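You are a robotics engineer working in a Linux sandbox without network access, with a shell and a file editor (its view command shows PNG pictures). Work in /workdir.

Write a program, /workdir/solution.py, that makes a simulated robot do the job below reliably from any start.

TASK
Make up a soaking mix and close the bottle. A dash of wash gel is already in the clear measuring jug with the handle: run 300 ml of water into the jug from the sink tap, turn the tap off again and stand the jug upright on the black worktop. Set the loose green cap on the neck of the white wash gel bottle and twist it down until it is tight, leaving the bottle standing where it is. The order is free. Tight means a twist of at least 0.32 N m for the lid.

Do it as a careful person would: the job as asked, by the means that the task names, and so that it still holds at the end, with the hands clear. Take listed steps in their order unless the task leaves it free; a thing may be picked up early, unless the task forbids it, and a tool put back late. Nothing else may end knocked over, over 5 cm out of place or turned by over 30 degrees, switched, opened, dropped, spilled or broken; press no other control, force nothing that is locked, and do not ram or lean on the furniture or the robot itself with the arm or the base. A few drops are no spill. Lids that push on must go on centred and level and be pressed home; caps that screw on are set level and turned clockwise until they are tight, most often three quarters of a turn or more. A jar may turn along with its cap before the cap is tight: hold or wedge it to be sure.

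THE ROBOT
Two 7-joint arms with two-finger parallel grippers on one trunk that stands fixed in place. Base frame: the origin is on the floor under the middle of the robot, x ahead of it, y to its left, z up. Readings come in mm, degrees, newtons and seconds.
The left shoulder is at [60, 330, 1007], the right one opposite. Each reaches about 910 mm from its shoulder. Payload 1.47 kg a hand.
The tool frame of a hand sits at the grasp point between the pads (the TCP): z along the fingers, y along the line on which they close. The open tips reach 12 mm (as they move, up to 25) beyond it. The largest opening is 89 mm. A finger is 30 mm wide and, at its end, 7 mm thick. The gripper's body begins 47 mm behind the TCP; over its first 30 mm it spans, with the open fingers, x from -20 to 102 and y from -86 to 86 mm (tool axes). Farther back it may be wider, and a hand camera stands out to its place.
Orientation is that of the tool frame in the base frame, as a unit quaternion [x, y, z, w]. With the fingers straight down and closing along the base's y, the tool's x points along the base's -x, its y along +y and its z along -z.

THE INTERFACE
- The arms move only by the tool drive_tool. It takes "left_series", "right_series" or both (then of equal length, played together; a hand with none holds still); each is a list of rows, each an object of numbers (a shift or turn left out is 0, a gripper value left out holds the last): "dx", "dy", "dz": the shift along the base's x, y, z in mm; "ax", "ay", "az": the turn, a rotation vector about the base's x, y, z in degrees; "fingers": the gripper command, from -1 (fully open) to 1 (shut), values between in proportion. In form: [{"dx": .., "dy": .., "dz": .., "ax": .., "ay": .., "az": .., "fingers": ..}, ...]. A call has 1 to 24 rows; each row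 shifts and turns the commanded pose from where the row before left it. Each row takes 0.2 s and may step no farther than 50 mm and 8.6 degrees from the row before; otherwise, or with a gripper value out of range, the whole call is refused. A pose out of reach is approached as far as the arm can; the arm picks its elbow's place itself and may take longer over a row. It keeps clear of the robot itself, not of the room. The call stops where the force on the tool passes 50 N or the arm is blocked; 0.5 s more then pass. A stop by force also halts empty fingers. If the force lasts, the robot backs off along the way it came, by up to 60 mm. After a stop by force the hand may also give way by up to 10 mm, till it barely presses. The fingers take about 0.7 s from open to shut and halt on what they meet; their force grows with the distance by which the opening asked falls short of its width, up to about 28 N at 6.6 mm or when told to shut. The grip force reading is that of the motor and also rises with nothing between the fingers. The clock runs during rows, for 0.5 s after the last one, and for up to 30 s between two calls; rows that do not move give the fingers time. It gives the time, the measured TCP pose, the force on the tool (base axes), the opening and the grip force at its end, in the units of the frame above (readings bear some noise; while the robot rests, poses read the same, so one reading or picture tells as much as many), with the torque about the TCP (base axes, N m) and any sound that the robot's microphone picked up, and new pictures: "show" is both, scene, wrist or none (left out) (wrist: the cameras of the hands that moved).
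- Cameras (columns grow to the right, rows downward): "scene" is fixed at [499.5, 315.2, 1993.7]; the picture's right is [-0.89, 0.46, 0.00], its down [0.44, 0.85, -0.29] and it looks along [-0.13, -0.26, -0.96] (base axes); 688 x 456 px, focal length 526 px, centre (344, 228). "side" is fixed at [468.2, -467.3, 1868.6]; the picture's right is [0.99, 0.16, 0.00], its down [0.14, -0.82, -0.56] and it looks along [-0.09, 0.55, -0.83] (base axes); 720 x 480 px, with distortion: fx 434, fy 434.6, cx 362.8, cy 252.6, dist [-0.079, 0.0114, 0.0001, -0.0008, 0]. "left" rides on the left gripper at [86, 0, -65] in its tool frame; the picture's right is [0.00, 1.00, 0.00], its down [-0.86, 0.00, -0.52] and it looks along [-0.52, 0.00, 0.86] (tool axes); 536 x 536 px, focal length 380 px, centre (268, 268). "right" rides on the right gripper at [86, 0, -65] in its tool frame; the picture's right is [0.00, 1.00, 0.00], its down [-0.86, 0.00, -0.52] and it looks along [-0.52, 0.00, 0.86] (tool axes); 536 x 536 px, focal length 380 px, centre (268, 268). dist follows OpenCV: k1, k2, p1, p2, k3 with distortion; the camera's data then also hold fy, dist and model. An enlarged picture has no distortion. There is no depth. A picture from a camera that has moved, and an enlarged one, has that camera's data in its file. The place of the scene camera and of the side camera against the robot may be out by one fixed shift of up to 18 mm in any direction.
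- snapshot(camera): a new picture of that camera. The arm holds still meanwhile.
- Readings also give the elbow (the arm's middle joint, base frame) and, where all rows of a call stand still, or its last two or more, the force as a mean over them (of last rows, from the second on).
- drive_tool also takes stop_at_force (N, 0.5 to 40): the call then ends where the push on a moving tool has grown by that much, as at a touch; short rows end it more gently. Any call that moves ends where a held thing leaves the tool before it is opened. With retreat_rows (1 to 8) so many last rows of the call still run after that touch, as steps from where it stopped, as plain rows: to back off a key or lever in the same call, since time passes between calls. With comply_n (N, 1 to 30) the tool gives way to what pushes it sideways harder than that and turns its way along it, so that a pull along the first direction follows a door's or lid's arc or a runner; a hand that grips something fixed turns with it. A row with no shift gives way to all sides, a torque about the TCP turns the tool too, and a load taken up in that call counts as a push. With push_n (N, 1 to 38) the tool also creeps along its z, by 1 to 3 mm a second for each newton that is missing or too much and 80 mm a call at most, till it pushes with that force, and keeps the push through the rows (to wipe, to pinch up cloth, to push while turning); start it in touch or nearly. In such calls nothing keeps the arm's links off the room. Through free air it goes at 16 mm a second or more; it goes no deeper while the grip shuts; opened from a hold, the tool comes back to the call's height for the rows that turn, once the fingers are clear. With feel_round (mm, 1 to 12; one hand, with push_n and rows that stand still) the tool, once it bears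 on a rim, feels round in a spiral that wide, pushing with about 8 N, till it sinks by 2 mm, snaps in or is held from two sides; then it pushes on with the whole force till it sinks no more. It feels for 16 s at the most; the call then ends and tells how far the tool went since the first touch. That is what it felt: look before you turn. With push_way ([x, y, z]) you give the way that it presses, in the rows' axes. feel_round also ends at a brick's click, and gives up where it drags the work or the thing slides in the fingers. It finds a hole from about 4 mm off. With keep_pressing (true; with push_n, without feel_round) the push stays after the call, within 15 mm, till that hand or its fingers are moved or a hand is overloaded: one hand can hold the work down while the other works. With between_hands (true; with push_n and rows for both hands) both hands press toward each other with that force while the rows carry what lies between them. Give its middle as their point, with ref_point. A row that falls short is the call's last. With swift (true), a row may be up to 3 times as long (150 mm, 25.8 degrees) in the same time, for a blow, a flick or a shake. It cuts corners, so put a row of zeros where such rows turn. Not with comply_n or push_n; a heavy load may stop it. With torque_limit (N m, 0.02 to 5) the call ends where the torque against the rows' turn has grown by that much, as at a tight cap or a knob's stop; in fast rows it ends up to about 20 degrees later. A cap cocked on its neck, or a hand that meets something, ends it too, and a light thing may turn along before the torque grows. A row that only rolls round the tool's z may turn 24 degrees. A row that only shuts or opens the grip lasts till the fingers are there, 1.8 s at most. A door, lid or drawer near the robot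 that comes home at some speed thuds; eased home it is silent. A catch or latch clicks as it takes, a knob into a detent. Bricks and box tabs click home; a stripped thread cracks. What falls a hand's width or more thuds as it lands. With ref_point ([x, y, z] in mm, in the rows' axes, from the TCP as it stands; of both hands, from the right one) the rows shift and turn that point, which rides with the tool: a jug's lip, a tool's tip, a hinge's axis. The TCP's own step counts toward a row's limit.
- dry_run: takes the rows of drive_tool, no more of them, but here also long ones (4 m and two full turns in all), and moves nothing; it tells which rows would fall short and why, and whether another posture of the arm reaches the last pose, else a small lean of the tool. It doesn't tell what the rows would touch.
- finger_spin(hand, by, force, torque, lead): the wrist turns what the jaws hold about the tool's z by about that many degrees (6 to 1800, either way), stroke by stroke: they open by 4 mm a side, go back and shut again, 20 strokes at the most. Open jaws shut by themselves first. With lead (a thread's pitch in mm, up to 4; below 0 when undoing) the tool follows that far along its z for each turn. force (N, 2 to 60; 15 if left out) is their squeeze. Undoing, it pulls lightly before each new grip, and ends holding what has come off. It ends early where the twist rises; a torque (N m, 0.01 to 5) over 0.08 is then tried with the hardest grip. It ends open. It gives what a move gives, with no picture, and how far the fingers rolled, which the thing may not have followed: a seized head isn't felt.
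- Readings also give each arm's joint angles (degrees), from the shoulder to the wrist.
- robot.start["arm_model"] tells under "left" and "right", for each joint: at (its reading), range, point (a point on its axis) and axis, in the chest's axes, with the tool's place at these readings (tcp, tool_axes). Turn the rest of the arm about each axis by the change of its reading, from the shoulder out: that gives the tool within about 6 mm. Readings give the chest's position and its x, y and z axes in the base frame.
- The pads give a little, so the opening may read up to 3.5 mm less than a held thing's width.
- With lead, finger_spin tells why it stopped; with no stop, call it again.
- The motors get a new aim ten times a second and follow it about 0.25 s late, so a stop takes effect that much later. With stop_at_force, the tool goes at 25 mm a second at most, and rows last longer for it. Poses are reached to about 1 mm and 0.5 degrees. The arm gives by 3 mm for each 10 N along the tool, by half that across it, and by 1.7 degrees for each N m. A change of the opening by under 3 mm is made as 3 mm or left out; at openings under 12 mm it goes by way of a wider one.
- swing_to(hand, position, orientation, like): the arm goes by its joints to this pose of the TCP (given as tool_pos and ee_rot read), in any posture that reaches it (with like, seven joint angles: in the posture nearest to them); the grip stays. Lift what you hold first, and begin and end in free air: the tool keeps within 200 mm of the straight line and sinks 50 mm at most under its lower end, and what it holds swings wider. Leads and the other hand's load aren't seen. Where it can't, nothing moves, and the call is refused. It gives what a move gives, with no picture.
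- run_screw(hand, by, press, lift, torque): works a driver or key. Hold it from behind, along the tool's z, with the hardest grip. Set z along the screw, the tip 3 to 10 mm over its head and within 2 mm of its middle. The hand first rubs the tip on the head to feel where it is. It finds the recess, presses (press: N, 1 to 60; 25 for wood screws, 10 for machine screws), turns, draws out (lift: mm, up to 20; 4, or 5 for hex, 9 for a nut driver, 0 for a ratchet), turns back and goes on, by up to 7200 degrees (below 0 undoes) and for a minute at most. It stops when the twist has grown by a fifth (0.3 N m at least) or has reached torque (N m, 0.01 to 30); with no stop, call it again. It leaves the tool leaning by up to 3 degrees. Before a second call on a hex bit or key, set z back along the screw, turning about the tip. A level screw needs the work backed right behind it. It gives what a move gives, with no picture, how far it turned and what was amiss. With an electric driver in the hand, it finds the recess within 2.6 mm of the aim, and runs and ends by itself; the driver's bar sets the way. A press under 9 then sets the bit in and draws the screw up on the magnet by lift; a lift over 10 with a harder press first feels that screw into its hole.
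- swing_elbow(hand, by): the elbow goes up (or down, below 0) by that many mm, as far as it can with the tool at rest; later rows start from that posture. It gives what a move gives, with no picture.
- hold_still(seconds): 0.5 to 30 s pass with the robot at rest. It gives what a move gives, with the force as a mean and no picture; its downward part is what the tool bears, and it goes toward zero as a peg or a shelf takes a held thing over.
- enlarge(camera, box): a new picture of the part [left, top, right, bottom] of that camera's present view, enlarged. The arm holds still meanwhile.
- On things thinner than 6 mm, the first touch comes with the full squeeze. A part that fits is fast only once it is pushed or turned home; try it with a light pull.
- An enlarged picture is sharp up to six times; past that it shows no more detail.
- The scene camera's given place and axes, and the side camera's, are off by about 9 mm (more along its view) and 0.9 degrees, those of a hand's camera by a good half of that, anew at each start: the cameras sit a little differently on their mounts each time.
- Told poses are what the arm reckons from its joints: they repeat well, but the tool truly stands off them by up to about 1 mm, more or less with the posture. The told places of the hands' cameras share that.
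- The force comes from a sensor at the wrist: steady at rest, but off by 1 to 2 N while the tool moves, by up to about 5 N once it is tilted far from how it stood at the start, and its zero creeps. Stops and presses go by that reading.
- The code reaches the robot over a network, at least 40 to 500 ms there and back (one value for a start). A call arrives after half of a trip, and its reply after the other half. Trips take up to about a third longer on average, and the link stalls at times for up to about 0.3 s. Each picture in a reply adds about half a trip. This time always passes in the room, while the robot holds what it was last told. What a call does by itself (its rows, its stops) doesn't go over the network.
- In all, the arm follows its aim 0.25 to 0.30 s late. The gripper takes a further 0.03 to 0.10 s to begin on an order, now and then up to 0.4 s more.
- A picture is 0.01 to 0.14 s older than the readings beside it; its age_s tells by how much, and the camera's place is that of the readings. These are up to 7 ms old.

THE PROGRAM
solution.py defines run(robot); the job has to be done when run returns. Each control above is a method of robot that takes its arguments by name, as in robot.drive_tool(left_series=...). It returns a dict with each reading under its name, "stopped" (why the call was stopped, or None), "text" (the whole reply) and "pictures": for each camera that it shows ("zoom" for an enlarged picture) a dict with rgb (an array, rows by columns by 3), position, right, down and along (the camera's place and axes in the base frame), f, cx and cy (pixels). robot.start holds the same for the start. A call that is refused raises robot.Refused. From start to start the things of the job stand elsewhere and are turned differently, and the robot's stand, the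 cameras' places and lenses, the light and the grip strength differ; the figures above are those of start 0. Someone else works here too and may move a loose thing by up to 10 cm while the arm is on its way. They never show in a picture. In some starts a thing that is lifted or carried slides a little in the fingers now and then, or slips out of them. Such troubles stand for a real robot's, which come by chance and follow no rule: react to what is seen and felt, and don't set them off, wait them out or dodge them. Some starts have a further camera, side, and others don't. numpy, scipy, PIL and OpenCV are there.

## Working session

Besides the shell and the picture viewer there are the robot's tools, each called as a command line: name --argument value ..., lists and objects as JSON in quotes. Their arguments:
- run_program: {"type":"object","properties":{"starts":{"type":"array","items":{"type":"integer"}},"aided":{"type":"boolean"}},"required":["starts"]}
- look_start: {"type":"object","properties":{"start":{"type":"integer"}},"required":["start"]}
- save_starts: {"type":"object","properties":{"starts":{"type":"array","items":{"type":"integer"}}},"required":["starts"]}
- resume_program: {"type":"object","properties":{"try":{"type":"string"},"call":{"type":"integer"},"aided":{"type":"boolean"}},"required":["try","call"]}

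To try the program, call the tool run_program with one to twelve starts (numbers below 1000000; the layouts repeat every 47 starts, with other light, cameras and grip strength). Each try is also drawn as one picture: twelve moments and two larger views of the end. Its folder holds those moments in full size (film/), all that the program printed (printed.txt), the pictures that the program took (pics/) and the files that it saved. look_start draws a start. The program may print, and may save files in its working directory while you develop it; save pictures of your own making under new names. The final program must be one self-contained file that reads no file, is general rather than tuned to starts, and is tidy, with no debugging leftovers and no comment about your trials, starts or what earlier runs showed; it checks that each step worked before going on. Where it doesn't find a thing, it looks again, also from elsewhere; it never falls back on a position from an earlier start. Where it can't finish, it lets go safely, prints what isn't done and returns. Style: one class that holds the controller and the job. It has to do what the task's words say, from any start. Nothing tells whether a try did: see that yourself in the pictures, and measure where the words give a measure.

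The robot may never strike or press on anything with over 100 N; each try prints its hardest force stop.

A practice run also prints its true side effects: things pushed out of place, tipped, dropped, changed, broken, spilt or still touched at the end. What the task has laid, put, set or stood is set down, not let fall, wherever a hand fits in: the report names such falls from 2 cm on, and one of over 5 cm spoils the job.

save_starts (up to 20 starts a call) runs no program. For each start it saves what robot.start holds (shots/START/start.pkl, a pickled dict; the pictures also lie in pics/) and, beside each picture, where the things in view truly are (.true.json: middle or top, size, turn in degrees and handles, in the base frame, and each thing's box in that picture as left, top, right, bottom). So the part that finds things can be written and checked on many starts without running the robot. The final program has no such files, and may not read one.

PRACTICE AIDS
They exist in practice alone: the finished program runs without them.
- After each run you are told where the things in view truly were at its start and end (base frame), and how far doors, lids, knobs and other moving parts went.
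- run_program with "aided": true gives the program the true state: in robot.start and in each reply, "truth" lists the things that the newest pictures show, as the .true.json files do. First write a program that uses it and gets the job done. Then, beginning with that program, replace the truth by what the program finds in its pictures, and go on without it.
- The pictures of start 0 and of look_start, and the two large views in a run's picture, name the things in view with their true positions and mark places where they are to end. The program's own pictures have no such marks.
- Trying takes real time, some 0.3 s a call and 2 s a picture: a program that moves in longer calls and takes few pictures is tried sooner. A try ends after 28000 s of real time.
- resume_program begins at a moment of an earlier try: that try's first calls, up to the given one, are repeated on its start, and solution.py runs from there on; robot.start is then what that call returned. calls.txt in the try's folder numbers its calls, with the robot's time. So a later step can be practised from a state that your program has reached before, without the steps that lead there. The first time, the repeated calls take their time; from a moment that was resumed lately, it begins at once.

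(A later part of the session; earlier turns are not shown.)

```bash
cd /workdir; cat src/b_see.py src/d_see.py
```

```text
# ---- Seeing. An outline is an array of points with their tangents, running anticlockwise as the camera sees it.
# A mark is an outline with the layer of the picture that shows it, and how it shows there.

def circle(radius, height, n=48):
    angles = np.arange(n) * 360 / n
    return np.c_[heading(angles) * radius + UP * height, heading(angles + 90)]


def segments(ends, spacing):
    parts = []
    for start, end in np.array(ends, float):
        points = np.linspace(start, end, int(np.linalg.norm(end - start) / spacing) + 2)
        parts.append(np.c_[points, np.broadcast_to(unit(end - start), points.shape)])
    return np.concatenate(parts)


def rectangle(front, back, right, left, height, corner):
    """The straight parts of a level rectangle with round corners."""
    corners = np.array([(front, right, height), (back, right, height), (back, left, height), (front, left, height)])
    sides = zip(corners, np.roll(corners, -1, 0))
    return segments([(a + corner * unit(b - a), b - corner * unit(b - a)) for a, b in sides], 30)


def moved(outline, pose):
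    return np.c_[outline[:, :3] @ pose[1].T + pose[0], outline[:, 3:] @ pose[1].T]


def bright_line(inside, middle, outside):
    return middle - np.maximum(inside, outside)


def more_inside(inside, _, outside):
    return inside - outside


def less_inside(inside, _, outside):
    return outside - inside


def develop(rgb):
    """The layers of a picture: its brightness, red part and greenness, and the level of light they are judged by."""
    rgb = cv2.GaussianBlur(np.float32(rgb), (0, 0), 0.6)
    grey = rgb.mean(2)
    red, green, blue = np.moveaxis(rgb / np.median((rgb + 1) / (grey[..., None] + 1), (0, 1)), 2, 0)
    return dict(grey=grey, red=red, green=green - (red + blue) / 2, level=cv2.GaussianBlur(grey, (0, 0), 3) + 15)


def sample(view, layer, points):
    """A layer's values where a two-dimensional array of points appears in the view; NaN outside the picture."""
    x, y, depth = np.moveaxis(np.float32((points - view["eye"]) @ view["axes"]), -1, 0)
    scale = np.where(depth > 1, view["f"] / np.maximum(depth, 1), np.float32(1e4))
    return cv2.remap(view[layer], x * scale + (view["cx"] - 0.5), y * scale + (view["cy"] - 0.5), cv2.INTER_LINEAR,
                     borderMode=cv2.BORDER_CONSTANT, borderValue=np.nan)


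def find_edges(view, outline, layer, shows, reach):
    """For each point of an outline: the way across it, the size of a pixel there, and how many pixels off and how
    clear (0 to 1) the best edge within reach is."""
    points, tangents = outline[:, :3], outline[:, 3:]
    rays = points - view["eye"]
    across, pixel = unit(np.cross(rays, tangents)), rays @ view["axes"][:, 2] / view["f"]
    width = int(6 + 5 / pixel.mean()) if shows is bright_line else 5
    offsets = np.arange(-4 * reach - width, 4 * reach + width + 1) / 4
    grid = points[:, None] + np.einsum("n,m,nk->nmk", pixel, offsets, across)
    along = (tangents * pixel[:, None])[:, None]
    profiles = np.mean([sample(view, layer, grid + k * along) for k in (-1.5, 0, 1.5)], 0)
    response = np.nan_to_num(shows(profiles[:, :-2 * width], profiles[:, width:-width], profiles[:, 2 * width:]))
    level = np.nan_to_num(sample(view, "level", points[:, None])[:, 0], nan=np.inf)
    best = response.argmax(1)
    clear = np.tanh(np.maximum(response.max(1), 0) / level * 6) * (best > 0) * (best < 8 * reach)
    return across, pixel, offsets[width:-width][best], clear


def align(view, marks, pose, freedom, reaches):
    """Fits marks, given in a frame at `pose`, to the view. The frame may shift along and turn about its own axes by
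    about `freedom`. Returns its pose and the share of the marks that is seen there."""
    spread, change, fitted = np.r_[freedom, 0.7], np.zeros(7), pose
    for reach in reaches:
        rows, misses, clears = [], [], []
        for outline, layer, shows in marks:
            across, pixel, miss, clear = find_edges(view, moved(outline, fitted), layer, shows, reach)
            across = across @ fitted[1] / pixel[:, None]
            rows.append(np.c_[across, np.radians(np.cross(outline[:, :3], across)), np.ones(len(pixel))])
            misses.append(miss)
            clears.append(clear)
        rows, clears = np.concatenate(rows), np.concatenate(clears)
        misses = np.concatenate(misses) + rows[:, :6] @ change[:6]
        for tolerance in np.geomspace(reach, 0.3 + reach / 8, 6):
            weights = clears / (1 + ((misses - rows @ change) / tolerance) ** 2) ** 2
            weighted = (rows * spread).T * weights / (0.3 + tolerance)
            change = spread * np.linalg.solve(weighted @ (rows * spread) + np.eye(7), weighted @ misses)
        fitted = pose[0] + pose[1] @ change[:3], pose[1] @ turn(change[3:6])
    return fitted, np.mean(clears * (np.abs(misses - rows @ change) < 1.5))


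def marks_of(name, eye=None):
    """How a thing shows from above, in its own frame. Given the eye's place there, only the most exact marks."""
    if name == TAP:
        return [(rectangle(*BASIN, SINK_TOP, 45), "grey", less_inside),
                (rectangle(*SINK, SINK_TOP, 20), "grey", more_inside)]
    if name == JUG:
        return [(circle(JUG_RADIUS + 1, JUG_TOP - 1), "grey", bright_line)]
    if name == CUP:
        return [(circle(CUP_RADIUS, CUP_TOP - 1), "grey", bright_line)]
    if name == BOTTLE:
        mouth = circle(MOUTH_RADIUS, NECK_TOP), "grey", less_inside
        if eye is None:
            return [mouth, (circle(COLLAR_RADIUS, COLLAR_TOP), "green", bright_line)]
        return [mouth, (circle(NECK_RADIUS, NECK_TOP), "grey", bright_line)]
    top = WORKTOP + CAP_HEIGHT if name == CAP else CAPPED_TOP
    outline = circle(CAP_RADIUS - 0.5, top)
    if eye is not None:
        outline[np.sum((eye - outline[:, :3])[:, :2] * outline[:, :2], 1) > 0, 2] -= CAP_HEIGHT - 0.5
    return [(outline, "green", more_inside)]


def search(view, marks, centre, reach, step):
    """The place within reach of a centre where these level marks show best, and how well (0 to 1)."""
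    size, scores = 2 * int(reach / step) + 1, []
    for outline, layer, shows in marks:
        outline = outline[::max(len(outline) // 24, 1)]
        outward = np.cross(outline[:, 3:], UP)[:, :2] * 2.2
        cells = np.rint([outline[:, :2] / step + k * outward for k in (-1, 0, 1)]).astype(int)
        margin = np.abs(cells).max()
        line = (np.arange(size + 2 * margin) - size // 2 - margin) * step
        grid = np.stack(np.broadcast_arrays(centre[0] + line[:, None], centre[1] + line, outline[0, 2]), -1)
        plan, gain = sample(view, layer, grid), 5 / sample(view, "level", grid)
        score = np.zeros((size, size), np.float32)
        for three in np.moveaxis(cells + margin, 1, 0):
            windows = [np.s_[i:i + size, j:j + size] for i, j in three]
            score += np.fmin(np.fmax(shows(*(plan[w] for w in windows)) * gain[windows[1]], 0), 1)
        scores.append(score / len(outline))
    score = cv2.GaussianBlur(np.prod(scores, 0) ** (1 / len(scores)), (3, 3), 0.6)
    best = np.unravel_index(score.argmax(), score.shape)
    return centre[:2] + (np.array(best) - size // 2) * step, float(score[best])


def locate(view, name, near=None):
    """The place of a standing thing in this view, anywhere or near a place, and the share of it that is seen."""
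    marks, along = marks_of(name), view["axes"][:, 2]
    drop = view["eye"][2] - marks[0][0][0, 2]
    centre, reach = (view["eye"] - along * drop / along[2], 0.75 * drop) if near is None else (near, 40)
    spot, score = search(view, marks, centre, reach, max(drop / 230, 0.8))
    spot = np.r_[spot, 0.0]
    (spot, axes), share = align(view, marks_of(name, view["eye"] - spot), pose_of(spot),
                                (4, 4, 0, 0, 0, 2 * (name == TAP)), (8, 5, 3))
    return np.r_[spot[:2], azimuth(axes[:, 0])], min(share, 2.5 * score)


def handle_azimuth(views, place):
    """The side of the jug on which its handle shows as a bright bar."""
    angles, score = np.arange(0, 360, 2.0), 0.0
    bar = segments([rod[:2] for rod in JUG_HANDLE], 7)[1:]
    outlines = np.array([moved(bar, pose_of((*place[:2], angle))) for angle in angles])
    for view in views:
        points = outlines[..., :3]
        across = unit(np.cross(points - view["eye"], outlines[..., 3:])) * 11
        response = bright_line(*(sample(view, "grey", points + k * across) for k in (-1, 0, 1)))
        score += np.nansum(np.tanh(2 * response / sample(view, "level", points)), 1)
    return angles[np.argmax(score + np.roll(score, 1) + np.roll(score, -1))]

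    # ---- Looking

    def picture(self, hand):
        """A picture from the resting hand's camera, with the tool's pose."""
        self.rest()
        return self.robot.snapshot(camera=hand)["pictures"][hand], self.pose(hand)

    def view(self, hand, picture, pose):
        eye, axes = self.mounts[hand]
        return dict(picture, **develop(picture["rgb"]), eye=pose[0] + pose[1] @ eye, axes=pose[1] @ axes)

    def calibrate(self, hand, pictures):
        """Finds how a camera sits on its hand from the outline of the open fingers in the mean of its pictures."""
        picture, (place, tool) = pictures[-1]
        eye = (np.array(picture["position"]) - place) @ tool
        axes = tool.T @ np.array([picture[axis] for axis in ("right", "down", "along")]).T
        view = dict(picture, **develop(np.mean([p["rgb"] for p, _ in pictures], 0)), eye=eye, axes=axes)
        outline = segments(np.r_[FINGER_EDGES[:, ::-1], FINGER_EDGES * (1, -1, 1)] - eye, 1.0)
        (origin, rotation), share = align(view, [(outline, "grey", less_inside)], (eye, np.eye(3)),
                                          (5, 5, 5, 0.6, 0.6, 0.6), (45, 30, 15, 6, 3, 3))
        if share < 0.45:
            raise RuntimeError(f"the {hand} camera does not show the fingers")
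        self.mounts[hand] = eye + rotation.T @ (eye - origin), rotation.T @ axes

    def look_round(self, hand, viewpoints):
        """The views from these viewpoints, or from where the hand is if it does not get to one. The first round of a
        hand also calibrates its camera."""
        pictures = []
        if hand not in self.mounts:
            self.set_fingers(hand, OPEN)
            pictures.append(self.picture(hand))
        for viewpoint in viewpoints:
            with contextlib.suppress(RuntimeError):
                self.travel(hand, looking(*viewpoint), DETOURS[1:] + DETOURS[:1])
            pictures.append(self.picture(hand))
        if hand not in self.mounts:
            self.calibrate(hand, pictures)
        return [self.view(hand, *picture) for picture in pictures[-len(viewpoints):]]

    def find_sink(self):
        """Finds the sink unit, and with it the tap, from two views that agree."""
        found = []
        for viewpoints in SINK_VIEWS:
            found += [locate(view, TAP) for view in self.look_round(RIGHT, viewpoints)]
            for a, b in itertools.combinations([place for place, share in found if share > 0.3], 2):
                if np.linalg.norm(a - b) < 10:
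                    self.places[TAP] = (a + b) / 2
                    return
        raise RuntimeError("the sink is not to be seen")

    def survey(self, *needed):
        """Finds the loose things on the worktop anew, and whether the cap is on the bottle."""
        sightings = {name: [] for name in (JUG, CUP, CAP, BOTTLE, CAPPED)}
        for viewpoints in WORKTOP_VIEWS:
            for view, name in itertools.product(self.look_round(LEFT, viewpoints), sightings):
                place, share = locate(view, name)
                if share > (JUG_SHARE if name == JUG else SURE_SHARE):
                    sightings[name].append((share, place, view))
            best = {name: max(seen, key=lambda sighting: sighting[0], default=(0, None))
                    for name, seen in sightings.items()}
            self.cap_is_on = best[CAPPED][0] > best[BOTTLE][0] and not self.held
            if self.cap_is_on:
                best[BOTTLE] = best[CAPPED]
            standing = {JUG, CUP, BOTTLE} if self.cap_is_on else {JUG, CUP, BOTTLE, CAP}
            if self.held:
                standing.remove(self.held[0])
            if all(best[name][0] > SURE_SHARE for name in standing):
                break
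        places = {name: best[name][1] for name in standing if best[name][0]}
        if JUG in places:
            places[JUG][2] = handle_azimuth([view for _, _, view in sightings[JUG]], places[JUG])
        self.places = {TAP: self.places[TAP], **places}
        for name in standing.intersection(needed) - set(places):
            raise RuntimeError(f"the {name} is not to be seen")

    def confirm(self, name, within=12.0):
        """Measures a thing's place from close by with the left camera. Returns the view."""
        view, known = self.view(LEFT, *self.picture(LEFT)), self.places[name]
        place, share = locate(view, CAPPED if name == BOTTLE and self.cap_is_on else name, known)
        if share < 0.4 or np.linalg.norm(place[:2] - known[:2]) > within:
            raise RuntimeError(f"the {name} is no longer where it was seen")
        self.places[name] = np.r_[place[:2], known[2]]
        return view

    def held_pose(self, height):
        """The pose of the held thing's own point at this height, if it still sits in the fingers as it was taken."""
        _, place, grip = self.held
        tcp, axes = self.pose(LEFT)
        rotation = axes @ grip[1].T
        return tcp + rotation @ (placed((0, 0, height), place) - grip[0]), rotation @ turn(UP * azimuth(grip[1][:, 0]))

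    def jug_slide(self):
        """How far the rim of the held jug is seen to have moved in the fingers."""
        self.check_held()
        view, expected = self.view(LEFT, *self.picture(LEFT)), self.held_pose(JUG_TOP - 1)
        marks = [(circle(JUG_RADIUS + 1, 0, 96), "grey", bright_line)]
        (centre, _), share = align(view, marks, expected, (2, 1, 5, 1, 2, 0), (40, 25, 12, 6))
        return np.linalg.norm(centre - expected[0]) if share > 0.08 else np.inf

    def surface_rise(self, view, level):
        """How far above this level the surface in the held jug is seen; 0 if it does not show."""
        centre, radius = self.held_pose(level)[0], surface_radius(level)
        marks = [(circle(radius, 0, 120), "red", less_inside)]
        (seen, _), share = align(view, marks, (centre, np.eye(3)), (5, 5, 15, 0, 0, 0), (20, 10, 4, 3))
        ray_slope = radius / (view["eye"][2] - seen[2])
        return (seen[2] - centre[2]) * ray_slope / (ray_slope + JUG_SLOPE) if share > 0.45 else 0.0

    def note_slide(self, rise):
        """Records that the held thing sits this much higher in the fingers."""
        name, place, grip = self.held
        self.held = name, place, shifted(grip, -rise * UP)

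    def cap_in_hand(self, view):
        """The centre of the held cap's underside in the tool frame, or None. Its height shows only roughly, and a
        little too low, so the view corrects that only after a clear slide."""
        for leeway in (5, 0.5):
            foot, axes = self.held_pose(WORKTOP)
            outline = marks_of(CAP, (view["eye"] - foot) @ axes + UP * WORKTOP)[0][0] - np.r_[UP * WORKTOP, 0, 0, 0]
            marks = [(outline[np.abs(outline[:, 1]) < 16.5], "green", more_inside)]
            (seen, _), share = align(view, marks, (foot, axes), (4, 0.5, leeway, 0, 1, 0), (40, 25, 12, 5, 3, 3))
            if share < 0.3 or np.linalg.norm(seen - foot) > 13:
                return None
            rise = seen[2] - foot[2] + 1
            if abs(rise) > 3:
                self.note_slide(rise)
        return (seen - self.pose(LEFT)[0]) @ self.pose(LEFT)[1]

    # ---- Taking up and setting down

    def take_up(self, name, grip, narrowest, widest):
        self.reach_for(LEFT, grip, name)
        self.grasp(LEFT, name, narrowest, widest)
        self.held, self.carrier = (name, self.places.pop(name), self.pose(LEFT)), LEFT
        del self.ways_out[LEFT]

    def check_held(self):
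        if self.held and self.gap(self.carrier) < 2:
            name, self.held = self.held[0], None
            raise RuntimeError(f"the {name} has slipped from the fingers")

    @staticmethod
    def carried(place, grip, goal, twist):
        """The pose in which a hand that took a thing from `place` by `grip` has it turned, and its frame at `goal`."""
        origin = pose_of(place)[0]
        return shifted(swivelled(grip, origin, UP * twist), goal - origin)

    def plan_stand(self, release):
        """A free place for the held thing and the pose that has it there. The jug keeps off the ways to the bottle, and
        what is to be taken up again stays within easy reach."""
        (name, place, grip), hand, stands = self.held, self.carrier, []
        others = [self.places[other][:2] for other in (JUG, BOTTLE, CAP, CUP) if other in self.places]
        if name == JUG and BOTTLE in self.places:
            for start in (self.shoulder(RIGHT), self.places.get(CAP, self.places[BOTTLE])):
                others += list(np.linspace(start[:2], self.places[BOTTLE][:2], 12))
        reach = np.inf if name == JUG and self.water_is_done() else EASY_REACH
        for spot in placed(STANDS[hand], self.places[TAP]):
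            room = min([np.linalg.norm(spot[:2] - other) for other in others], default=np.inf)
            way, away = (np.linalg.norm((spot - start)[:2]) for start in (self.pose(hand)[0], self.shoulder(LEFT)))
            stands.append((way / 10 - min(room, 170) + 3 * max(away - reach, 0), tuple(spot)))
        for (_, spot), aside in itertools.product(sorted(stands)[:60], (0, -40, 40)):
            twist = azimuth(spot - self.shoulder(hand)) + aside - azimuth(grip[1][:, 0])
            down = self.carried(place, grip, np.array(spot), twist)
            above = self.route(hand, self.posture(hand), shifted(down, CARRY_HEIGHT * UP), self.loaded(hand))[1]
            there = self.straight(hand, above, down, self.loaded(hand), [WORKTOP])
            if self.straight(hand, there, shifted(down, 65 * UP), hand_balls(release), [WORKTOP]):
                return np.r_[spot[:2], place[2] + twist], down
        raise RuntimeError(f"there is no free place for the {name}")

    def set_down(self):
        """Stands what is carried, if anything, on a free part of the worktop."""
        if not self.held:
            return
        name, hand, release = self.held[0], self.carrier, self.gap(self.carrier) + 22
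        place, down = self.plan_stand(release)
        self.travel(hand, shifted(down, CARRY_HEIGHT * UP))
        if not self.move(hand, shifted(down, -14 * UP), 2.0, stop_at_force=3.0):
            raise RuntimeError(f"the {name} was not felt to meet the worktop")
        self.check_held()
        self.places[name], self.held = place, None
        self.note_way_out(hand, release, 65 * UP)
        self.withdraw(hand)
```

```bash
cd /workdir; cat src/e_jug.py src/z_run.py; cat dev/log.py; cat dev/cap_only.py; cat dev/fake.py; cat /tmp/sub.py /tmp/mont.py; ls runs | tail -30
```

```text
    # ---- The water

    def at_sink(self, point):
        return placed(point, self.places[TAP])

    def rim_grip(self, side, facing, tilt, rise=0.0):
        """The pose that pinches the jug's rim at the azimuth `side`, square to its sloping wall, or one on the way up
        from there. A flatter hand takes less of the rim, and rises backward."""
        flat = tilt - FILLING_TILT
        rim = placed((0, 0, JUG_TOP - 10 + flat / 3), self.places[JUG]) + heading(side) * (JUG_RADIUS - 3 - flat / 7)
        return (rim + heading(facing) * (flat / 7 - 2 - rise * flat / 32) + UP * rise,
                turn(heading(side + 90) * np.degrees(JUG_SLOPE)) @ leaning(facing, tilt))

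    def rim_grips(self, tilt):
        """The side and facing of each free grip on the jug, the best first, and the posture that has it lifted."""
        fingers, grips = hand_balls(JUG_APPROACH), []
        to_spout = azimuth(self.at_sink(SPOUT) - self.shoulder(LEFT))
        for aside, way in itertools.product(range(-180, 180, 12), (-90, 90)):
            side, facing = to_spout + aside + way, to_spout + aside
            grip = self.rim_grip(side, facing, tilt)
            room = self.clearance(LEFT, self.body(LEFT, grip, None, fingers), [JUG])
            if room > 10 and np.linalg.norm(self.within_reach(LEFT, grip)[0] - grip[0]) < 20:
                grips.append((abs(aside) / 10 + (way > 0) * 8 - min(room, 30), side, facing))
        for _, side, facing in sorted(grips):
            there = self.route(LEFT, self.posture(LEFT), self.rim_grip(side, facing, tilt, 65), fingers)[1]
            for rise in (0, CARRY_HEIGHT):
                there = self.straight(LEFT, there, self.rim_grip(side, facing, tilt, rise), fingers, [JUG])
            if there:
                yield side, facing, there

    def under_spout(self, place, grip, side, facing, twist):
        """The poses that hold the jug, turned by `twist`, in front of the spout and under it."""
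        goal = np.r_[self.at_sink(SPOUT)[:2], CARRY_HEIGHT] - 14 * heading(facing + twist) + 5 * heading(side + twist)
        under = self.carried(place, grip, goal, twist)
        return shifted(under, -110 * heading(facing + twist)), under

    def plan_jug(self):
        """Side and facing of a grip on the jug and the turn with which it can be held under the spout, or None."""
        place, to_spout = self.places[JUG], azimuth(self.at_sink(SPOUT) - self.shoulder(LEFT))
        for side, facing, lifted in self.rim_grips(FILLING_TILT):
            grip = self.rim_grip(side, facing, FILLING_TILT)
            loaded = np.r_[hand_balls(9), jug_balls(place, grip)]
            for twist in to_spout - facing + np.array([0, -15, 15, -30]):
                before, under = self.under_spout(place, grip, side, facing, twist)
                del self.places[JUG]
                there = self.straight(LEFT, self.route(LEFT, lifted, before, loaded)[1], under, loaded)
                self.places[JUG] = place
                if there:
                    return side, facing, twist
        return None

    def take_jug(self, side, facing, tilt):
        self.set_fingers(LEFT, JUG_APPROACH)
        self.travel(LEFT, self.rim_grip(side, facing, tilt, 65))
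        self.confirm(JUG)
        grip, lifted = (self.rim_grip(side, facing, tilt, rise) for rise in (0, CARRY_HEIGHT))
        self.take_up(JUG, grip, *JUG_WIDTHS)
        self.move(LEFT, shifted(self.pose(LEFT), lifted[0] - grip[0]))
        self.check_jug_held()

    def check_jug_held(self):
        if self.jug_slide() > 7:
            raise RuntimeError("the jug has moved in the fingers")

    def fetch_jug(self):
        """Stands the jug where it is easier to take; if need be with a flatter hand, which reaches farther."""
        for tilt in JUG_TILTS:
            for side, facing, _ in self.rim_grips(tilt):
                self.take_jug(side, facing, tilt)
                self.set_down()
                self.survey(JUG)
                return
        raise RuntimeError("the left hand finds no grip on the jug")

    def lever_grip(self):
        """The pose of the right hand with one finger above the shut lever and one below it."""
        return self.at_sink(LEVER_GRIP), turn(UP * self.places[TAP][2]) @ LEVER_GRIP_AXES

    def work_lever(self, lifts):
        """Turns the gripped lever about its pivot by these angles, a row for each."""
        grip, axis = self.pose(RIGHT), heading(self.places[TAP][2] + 90)
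        stopped = self.drive(RIGHT, [self.row(rotation=axis * lift) for lift in lifts],
                             ref_point=(self.at_sink(LEVER_PIVOT) - grip[0]).tolist())
        if stopped:
            self.move(RIGHT, grip)
            raise RuntimeError(f"the lever was stopped: {stopped}")

    def gauge(self, zeroing=False):
        """Finds the amount of still water roughly by the weight that the left hand bears, and exactly by the level that
        its camera sees. Zeroing sets both measures to the amount that is known. Returns the gain."""
        view, before = self.view(LEFT, *self.picture(LEFT)), self.water
        self.check_held()
        weight = -self.reading(LEFT, "mean force")[2] / WATER_WEIGHT
        if zeroing:
            self.level_bias = self.surface_rise(view, level_of(self.water))
        else:
            level = level_of(weight - self.tare)
            self.water = water_at(level + self.surface_rise(view, level + self.level_bias))
        self.tare = weight - self.water
        return self.water - before

    def water_is_done(self):
        return self.tap_is_shut and self.water > WATER - WATER_TOLERANCE

    def run_water(self):
        """Fills the jug dose by dose. One call opens and shuts the tap, so that its time is exact, and each dose tells
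        the flow for the next. At the end the jug must gain no more with the hand off the lever."""
        self.gauge(zeroing=True)
        self.grasp(RIGHT, "lever", 24, 46)
        self.tap_is_shut = False
        self.work_lever([-LEVER_PRESS])
        lift, flow = LEVER_PRESS + LEVER_LIFT, 2 * LEVER_LIFT
        while self.water < WATER - WATER_TOLERANCE / 2 and lift < 25:
            wait = int(np.clip((WATER - self.water) / flow / ROW_TIME - 1.2, 0, 18))
            self.work_lever([lift / 3] * 3 + [0] * wait + [-lift / 3] * 3)
            self.rest(FOAM_TIME)
            gain = self.gauge()
            if wait > 8 or gain < 2:
                flow = max(gain, 0) / (wait + 1.5) / ROW_TIME
            if flow < 8:
                lift, flow = lift + 2, flow + 8
        self.withdraw(RIGHT)
        self.rest(FOAM_TIME)
        self.tap_is_shut = self.gauge() < 3
        if not self.water_is_done():
            raise RuntimeError("too little water gets into the jug" if self.tap_is_shut else "the tap still runs")

    def fill_jug(self):
        """Holds the jug under the spout with the left hand while the right one works the tap, then stands it down."""
        self.set_down()
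        self.survey(JUG)
        if self.water_is_done():
            return
        self.set_fingers(RIGHT, 62)
        self.travel(RIGHT, backed(self.lever_grip(), 70))
        self.reach_for(RIGHT, self.lever_grip(), "lever")
        plan = self.plan_jug()
        if plan is None:
            self.fetch_jug()
            plan = self.plan_jug()
        if plan is None:
            raise RuntimeError("no grip on the jug takes it to the spout")
        self.take_jug(*plan[:2], FILLING_TILT)
        before, under = self.under_spout(*self.held[1:], *plan)
        self.travel(LEFT, before)
        self.check_jug_held()
        try:
            self.move(LEFT, under)
            self.run_water()
        finally:
            self.withdraw(RIGHT)
            self.move(LEFT, before)
        self.set_down()
        self.confirm(JUG, 35.0)


def run(robot):
    SoakingMix(robot).run()


import json,time
class Logged(SoakingMix):
    def __init__(s,robot):
        super().__init__(robot);s.log=open('log.txt','w');s.pics=[];s.truth=[]
    def say(s,*a):
        print(*a,file=s.log,flush=True)
    def drive(s,hand,rows,**o):
        r=super().drive(hand,rows,**o);st=s.state
        s.say(f"{st['time']:6.1f} {hand[0]} n={len(rows)}",{k:v for k,v in o.items() if k not in('ref_point','push_way')} or '',rows[0] if 'fingers' in rows[0] else '',st[hand+'_tool_pos'],'F',st[hand+'_wrist_force'],'T',st[hand+'_wrist_torque'],'g',st[hand+'_finger_gap'],st[hand+'_grasp_force'],'q',np.round(st[hand+'_joint angles']).astype(int).tolist(),st.get('sound') or '',('STOP '+r) if r else '')
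        return r
    def note_slide(s,r):
        s.say("   note_slide %.1f"%r);super().note_slide(r)
    def settle(s,hand,pose,w):
        super().settle(hand,pose,w);s.say('   settled',np.round(s.pose(hand)[0]-pose[0],2))
    def wrench(s):
        r=super().wrench();s.say('   wrench %.3f'%r[1],r[0]);return r
    def gauge(s,*a,**k):
        t=s.tare;r=super().gauge(*a,**k);s.say('   gauge %.1f gain %.1f'%(s.water,r),'tare %.1f bias %.1f'%(s.tare,s.level_bias),s.state.get('sound') or '');return r
    def picture(s,hand):
        s.rest();r=s.robot.snapshot(camera=hand);s.truth=r.get('truth') or []
        s.pics.append(dict(tag='',hand=hand,pos=s.state[hand+'_tool_pos'],rot=s.state[hand+'_ee_rot'],gap=s.gap(hand),truth=s.truth,time=s.state['time']))
        json.dump(s.pics,open('log.json','w'))
        s.say('   PIC',len(s.pics)-1,[(t['name'][:12],t['centre'],t.get('yaw',t.get('now')),t.get('tilt')) for t in s.truth if any(n in t['name'] for n in ('lid','bottle','jug','tap'))])
        return r['pictures'][hand],s.pose(hand)
_lg=[]
def _spy(f,n):
    def g(*a,**k):
        r=f(*a,**k)
        if n=='locate':
            if r[1]>0.35 or len(a)>2: _lg[0].say('     locate',a[1],np.round(r[0],1),'%.2f'%r[1])
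        elif not _lg[1:]: _lg[0].say('     align',np.round(r[0][0]-a[2][0],1),'%.2f'%r[1])
        return r
    return g
_locate,_align=locate,align
def locate(*a):
    _lg.append(1)
    try: return _spy(_locate,'locate')(*a)
    finally: _lg.pop()
align=_spy(_align,'align')
for _n in 'find_sink survey fetch_jug take_jug plan_jug plan_cap plan_stand plan_palm hold_bottle run_water set_down set_cap_on run_cap_down tighten_gripped tighten_pressed palm_stroke feel_for_neck plan_strokes take_cap turn_cap_over jug_slide cap_in_hand fill_jug close_bottle clear_hands'.split():
    def _w(f,n):
        def g(s,*a,**k):
            s.say('>>',n);t0=time.process_time()
            try: r=f(s,*a,**k)
            except Exception as e:
                s.say('!!',n,repr(e));raise
            s.say('<<',n,{k:np.round(v,1).tolist() for k,v in s.places.items()} if n in('survey','find_sink') else str(r).replace('\n','')[:90],'cpu %.1f'%(time.process_time()-t0),'water %.1f'%s.water);return r
        g.__name__=n
        return g
    if hasattr(SoakingMix,_n): setattr(Logged,_n,_w(getattr(SoakingMix,_n),_n))
def run(robot):
    j=Logged(robot);_lg.append(j);j.run()
def run(robot):
    j=Logged(robot);_lg.append(j)
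    j.attempt(j.find_sink);print(j.attempt(j.close_bottle));j.attempt(j.clear_hands,2);print('twist',j.tightness)
import time,os,sys,pickle,glob,io,contextlib
exec(''.join(open(f).read() for f in sorted(glob.glob('/workdir/src/[a-z]_*.py'))))
class R:
    class Refused(Exception): pass
class Fake(SoakingMix):
    def __init__(s,true,start):
        r=R();r.start=pickle.load(open(f'/workdir/shots/{start}/start.pkl','rb'));r.start.pop('pictures');r.start['stopped']=None
        super().__init__(r);s.true=true;s.notes=[];s.on=False;s.dist=0;s.minroom=99
    def rest(s,*a): pass
    def drive(s,hand,rows,ref_point=None,**o):
        (p,a),q=s.posture(hand);ref=np.zeros(3) if ref_point is None else np.array(ref_point)@a
        for r in rows:
            if 'fingers' in r: s.state[hand+'_finger_gap']=(1-r['fingers'])*OPEN/2;continue
            assert np.linalg.norm([r['dx'],r['dy'],r['dz']])<50 and np.linalg.norm([r['ax'],r['ay'],r['az']])<8.6,r
            c=p+a@ref+[r['dx'],r['dy'],r['dz']];a=turn([r['ax'],r['ay'],r['az']])@a;p1=c-a@ref
            if s.held and s.held[0]==JUG and hand==LEFT: s.dist+=np.linalg.norm(p1-p)
            p=p1;q1=s.inverse(hand,(p,a),q,LEAST_BEND)
            if q1 is None: s.notes.append('IK!'+sys._getframe(2).f_code.co_name+'/'+sys._getframe(3).f_code.co_name)
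            else: q=q1
        s.state.update({hand+'_tool_pos':p,hand+'_ee_rot':Rotation.from_matrix(a).as_quat(),hand+'_joint angles':q})
        return 'touch' if o.get('stop_at_force')==3.0 and sys._getframe(3).f_code.co_name=='set_down' else None
    def find_sink(s):
        for v in SINK_VIEWS[0]: s.travel(RIGHT,looking(*v),DETOURS[1:]+DETOURS[:1])
        s.places[TAP]=s.true[TAP].copy()
    def survey(s,*n):
        for v in WORKTOP_VIEWS[0]+WORKTOP_VIEWS[1]*bool(os.environ.get('R2')):
            try: s.travel(LEFT,looking(*v),DETOURS[1:]+DETOURS[:1])
            except RuntimeError: s.notes.append(f'skip{v[0]}')
        if len(s.places)==1: s.places={k:v.copy() for k,v in s.true.items()}
    def confirm(s,*a): pass
    def jug_slide(s): return 0
    def cap_in_hand(s,v): return (s.held_pose(WORKTOP)[0]-s.pose(LEFT)[0])@s.pose(LEFT)[1]
    def grasp(s,hand,w,a,b): s.state[hand+'_finger_gap']=(a+b)/2
    def run_water(s): s.water=300
    def turn_cap_over(s,t):
        super().turn_cap_over(t);s.notes.append('flipped')
    def feel_for_neck(s,on,f):
        if os.environ.get('FLIP') and 'flipped' not in s.notes:
            s.move(LEFT,on);return 0
        s.move(LEFT,shifted(on,-CAP_OVERLAP*UP));return CAP_OVERLAP
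    def run_cap_down(s,facing,tilt,stroke,*a):
        s.grip_cap(facing,tilt);s.swivel(LEFT,s.neck(),-UP*stroke,4.5);s.notes.append(f'turn t{tilt} s{stroke}');return True
    def wrench(s): return np.zeros(3),0
    def tighten_gripped(s,*a):
        super().tighten_gripped(*a);s.notes.append('held');return .5
    def palm_stroke(s,stroke):
        s.swivel(LEFT,s.neck(),-UP*stroke,4.5);s.notes.append(f'palm t{np.degrees(np.arccos(-s.pose(LEFT)[1][2,2])):.0f} s{stroke} R{np.linalg.norm(s.neck(86)-s.shoulder(RIGHT)):.0f}');return .5
    def plan_cap(s):
        r=super().plan_cap();s.notes.append(f'cap t{r[1]}');return r
    def take_jug(s,*a):
        super().take_jug(*a);s.notes.append(f'jug t{a[2]}')
    def fetch_jug(s):
        s.notes.append('fetch');super().fetch_jug()
    def attempt(s,step,attempts=2): return super().attempt(step,2)
def layout(seed):
    g=np.random.default_rng(seed)
    tap=np.array([g.choice([740,790,840]),g.choice([-276,-226,-176]),0.])
    while True:
        t={TAP:tap,CAP:tap+(-220,576,0),JUG:tap+(g.uniform(*eval(os.environ.get('JX','-400,85'))),g.uniform(235,480),g.uniform(-180,180)),
           BOTTLE:tap+(g.uniform(*eval(os.environ.get('BX','-415,-60'))),g.uniform(265,730),0),CUP:tap+(g.uniform(-250,80),g.uniform(300,560),0)}
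        d=lambda a,b:np.linalg.norm((t[a]-t[b])[:2])
        h=t[JUG][:2]+heading(t[JUG][2])[:2]*85
        if d(JUG,BOTTLE)>125 and d(JUG,CAP)>110 and d(JUG,CUP)>115 and d(BOTTLE,CAP)>80 and d(CUP,CAP)>80 and d(CUP,BOTTLE)>95 and all(np.linalg.norm(h-t[k][:2])>60 for k in(BOTTLE,CAP,CUP)): return t
if os.environ.get('FLIP'): HANDOVER,HANDOVER_ROLLS=eval(os.environ['FLIP']);HANDOVER=np.array(HANDOVER,float)
def one(seed):
    t=layout(seed);s=Fake(t,seed%20);b=io.StringIO();t0=time.process_time()
    with contextlib.redirect_stdout(b): s.run()
    msg=[l for l in b.getvalue().splitlines() if not l.startswith('Water') and 'over the neck' not in l]
    return seed,{k[:3]:np.rint(v).astype(int).tolist()[:2+(k==JUG)] for k,v in t.items()},list(dict.fromkeys(s.notes)),list(dict.fromkeys(msg)),round(s.dist),round(time.process_time()-t0,1)
if __name__=='__main__':
    from multiprocessing import Pool
    with Pool(2) as p: res=p.map(one,range(int(sys.argv[1]),int(sys.argv[2])),1)
    pickle.dump(res,open('/tmp/fake.pkl','wb'))
    import collections,re
    print(collections.Counter(re.sub(r' R\d+','',n) for r in res for n in r[2]).most_common())
    print('dist',np.percentile([r[4] for r in res],[10,50,90,100]),'cpu',np.percentile([r[5] for r in res],[50,90,100]))
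    for r in res:
        if r[3] or any('IK' in n for n in r[2]): print(*r)
def sub(f,a,b,n=1):
    p='/workdir/'+(f if '/' in f else 'src/'+f);s=open(p).read();assert s.count(a)>=1,(f,a);open(p,'w').write(s.replace(a,b) if n==0 else s.replace(a,b,n))
def between(f,a,b,new):
    p='/workdir/'+(f if '/' in f else 'src/'+f);s=open(p).read();i=s.index(a);j=len(s) if b is None else s.index(b,i);open(p,'w').write(s[:i]+new+s[j:])
import cv2,numpy as np,sys
run,out,*ids=sys.argv[1:]
ims=[cv2.resize(cv2.imread(f'runs/{run}/pics/{i}_left.png'),(400,400)) for i in ids]
for im,i in zip(ims,ids): cv2.putText(im,i,(5,20),0,0.7,(0,255,255),2)
while len(ims)%4: ims.append(ims[0]*0)
cv2.imwrite(out,np.vstack([np.hstack(ims[k:k+4]) for k in range(0,len(ims),4)]))
039_start35
039_start36
039_start37
039_start38
039_start39
039_start40
039_start41
039_start42
039_start43
040_start15
040_start33
040_start42
040_start89
041_start22
041_start38
041_start39
042_start1307
042_start2024
042_start3141
042_start418
042_start44
042_start45
042_start46
042_start5555
042_start7020
042_start9001
042_start981
043_start1307
043_start418
043_start46
```

```bash
cd /workdir; cat runs/043_start46/printed.txt; grep -n "hold_bottle" runs/043_start46/log.txt | head -5; awk '/>> hold_bottle/{c++} c==1' runs/043_start46/log.txt | head -40 | cut -c1-260; ls runs/043_start46 runs/043_start46/film
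```

```text
close_bottle: the right hand did not get to the bottle
close_bottle: the right hand did not get to the bottle
close_bottle: the right hand did not get to the bottle
close_bottle: the right hand did not get to the bottle
close_bottle: the right hand did not get to the bottle
close_bottle: the right hand did not get to the bottle
close_bottle: the right hand did not get to the bottle
close_bottle: the right hand did not get to the bottle
Water in the jug: 299 ml. Twist on the cap: 0.00 N m.
Not done: the cap
173:>> hold_bottle
179:!! hold_bottle RuntimeError('the right hand did not get to the bottle')
212:>> hold_bottle
218:!! hold_bottle RuntimeError('the right hand did not get to the bottle')
251:>> hold_bottle
>> hold_bottle
 202.6 r n=1  {'fingers': -1.0} [543.3, -231.0, 1323.1] F [-0.1, -0.4, -0.1] T [0.07, -0.04, 0.04] g 88.5 0.1 q [0, -24, 11, 104, -6, 50, 15]  
 206.0 r n=13   [344.2, 56.6, 1032.0] F [-0.7, 0.2, 0.2] T [0.0, 0.03, -0.12] g 88.5 0.0 q [-18, -86, 88, 159, 10, -15, 76]  
   PIC 25 [('measuring ju', [795.0, 291.0, 985.0], 0.0, 0), ('wash gel bot', [422.0, 82.0, 1019.0], -110.0, 0), ('lid', [422.0, 82.0, 1116.0], -127.0, 0)]
     locate capped bottle [421.3  81.8   0. ] 0.64
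 208.9 r n=15 {'stop_at_force': 6.0}  [361.0, 62.1, 1032.3] F [-0.6, 0.4, -0.1] T [-0.01, 0.01, -0.13] g 88.5 0.1 q [-22, -85, 89, 157, 10, -18, 76]  
!! hold_bottle RuntimeError('the right hand did not get to the bottle')
!! close_bottle RuntimeError('the right hand did not get to the bottle')
 209.7 r n=1  {'fingers': -0.9932432432432432} [361.0, 61.9, 1032.4] F [-0.6, 0.5, -0.2] T [0.0, 0.0, -0.14] g 88.5 0.1 q [-22, -85, 89, 157, 10, -18, 76]  
 210.7 r n=2   [344.0, 55.3, 1031.3] F [-0.7, 0.4, -0.2] T [-0.01, 0.0, -0.13] g 88.5 0.0 q [-18, -86, 89, 159, 10, -15, 76]  
 214.9 r n=13   [544.5, -227.4, 1322.1] F [0.1, -0.4, -0.3] T [0.04, 0.0, 0.02] g 88.5 0.0 q [0, -23, 12, 104, -6, 51, 15]  
>> close_bottle
>> survey
 217.7 l n=11   [385.8, 382.3, 1317.2] F [0.1, 0.0, 0.0] T [0.0, 0.01, -0.02] g 52.5 0.0 q [40, -47, -19, 104, -27, 87, 15]  
   PIC 26 [('measuring ju', [795.0, 291.0, 985.0], 0.0, 0), ('wash gel bot', [422.0, 82.0, 1019.0], -110.0, 0), ('lid', [422.0, 82.0, 1116.0], -127.0, 0), ('sink tap', [774.0, -283.0, 997.0], -0.0, None)]
 220.7 l n=5   [550.6, 392.3, 1287.8] F [0.5, 0.1, 1.0] T [-0.03, 0.13, -0.03] g 52.5 0.0 q [49, -26, -40, 97, -24, 66, 8]  
   PIC 27 [('measuring ju', [795.0, 291.0, 985.0], 0.0, 0), ('wash gel bot', [422.0, 82.0, 1019.0], -110.0, 0), ('lid', [422.0, 82.0, 1116.0], -127.0, 0), ('sink tap', [774.0, -283.0, 997.0], -0.0, None)]
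 224.2 l n=8   [553.3, 137.5, 1285.8] F [-0.3, 0.6, 1.1] T [-0.03, 0.06, -0.04] g 52.5 0.2 q [60, -14, -32, 93, -12, 62, 9]  
   PIC 28 [('measuring ju', [795.0, 291.0, 985.0], 0.0, 0), ('wash gel bot', [422.0, 82.0, 1019.0], -110.0, 0), ('lid', [422.0, 82.0, 1116.0], -127.0, 0), ('sink tap', [774.0, -283.0, 997.0], -0.0, None)]
 227.0 l n=5   [388.2, 117.8, 1316.7] F [-0.8, -0.1, 0.5] T [0.02, -0.05, 0.02] g 52.5 0.1 q [61, -32, -12, 101, -21, 78, 28]  
   PIC 29 [('measuring ju', [795.0, 291.0, 985.0], 0.0, 0), ('wash gel bot', [422.0, 82.0, 1019.0], -110.0, 0), ('lid', [422.0, 82.0, 1116.0], -127.0, 0), ('sink tap', [774.0, -283.0, 997.0], -0.0, None)]
     locate cup [634.3 198.4   0. ] 0.64
     locate cap [413.4  63.9   0. ] 0.40
     locate jug [775.8 290.9   0. ] 0.73
     locate cup [633.9 199.2   0. ] 0.69
     locate jug [775.5 290.6   0. ] 0.42
     locate cup [633.9 199.2   0. ] 0.67
     locate bottle [516.3 290.9   0. ] 0.37
     locate cup [634.1 199.2   0. ] 0.66
     locate capped bottle [422.3  81.6   0. ] 0.84
<< survey {'tap': [791.8, -227.6, -0.1], 'cup': [633.9, 199.2, 0.0], 'bottle': [422.3, 81.6, 0.0], 'jug': [775.8, 290.9, 0.0]} cpu 0.5 water 298.8
>> set_down
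<< set_down None cpu 0.0 water 298.8
 229.4 l n=1  {'fingers': -0.1711711711711712} [388.6, 117.4, 1316.9] F [-0.4, 0.1, 0.7] T [0.0, 0.01, 0.0] g 52.5 0.0 q [61, -32, -12, 100, -21, 78, 28]  
>> plan_strokes
<< plan_strokes (15.567848989422188, 0, 100) cpu 0.0 water 298.8
 231.7 l n=8   [374.0, 67.5, 1176.9] F [-0.2, 0.1, 0.8] T [-0.03, -0.04, 0.0] g 52.5 0.0 q [53, -10, -11, 92, -2, 97, 57]  
   PIC 30 [('measuring ju', [795.0, 291.0, 985.0], 0.0, 0), ('wash gel bot', [422.0, 82.0, 1019.0], -110.0, 0), ('lid', [422.0, 82.0, 1116.0], -127.0, 0), ('sink tap', [774.0, -283.0, 997.0], -0.0, None)]
     locate capped bottle [421.1  82.    0. ] 0.67
runs/043_start46:
calls.txt
film
film.png
log.json
log.txt
pics
printed.txt
solution.py

runs/043_start46/film:
00_0s.png
01_27s.png
02_54s.png
03_72s.png
04_95s.png
05_129s.png
06_168s.png
07_209s.png
08_259s.png
09_308s.png
10_381s.png
11_459s.png
```

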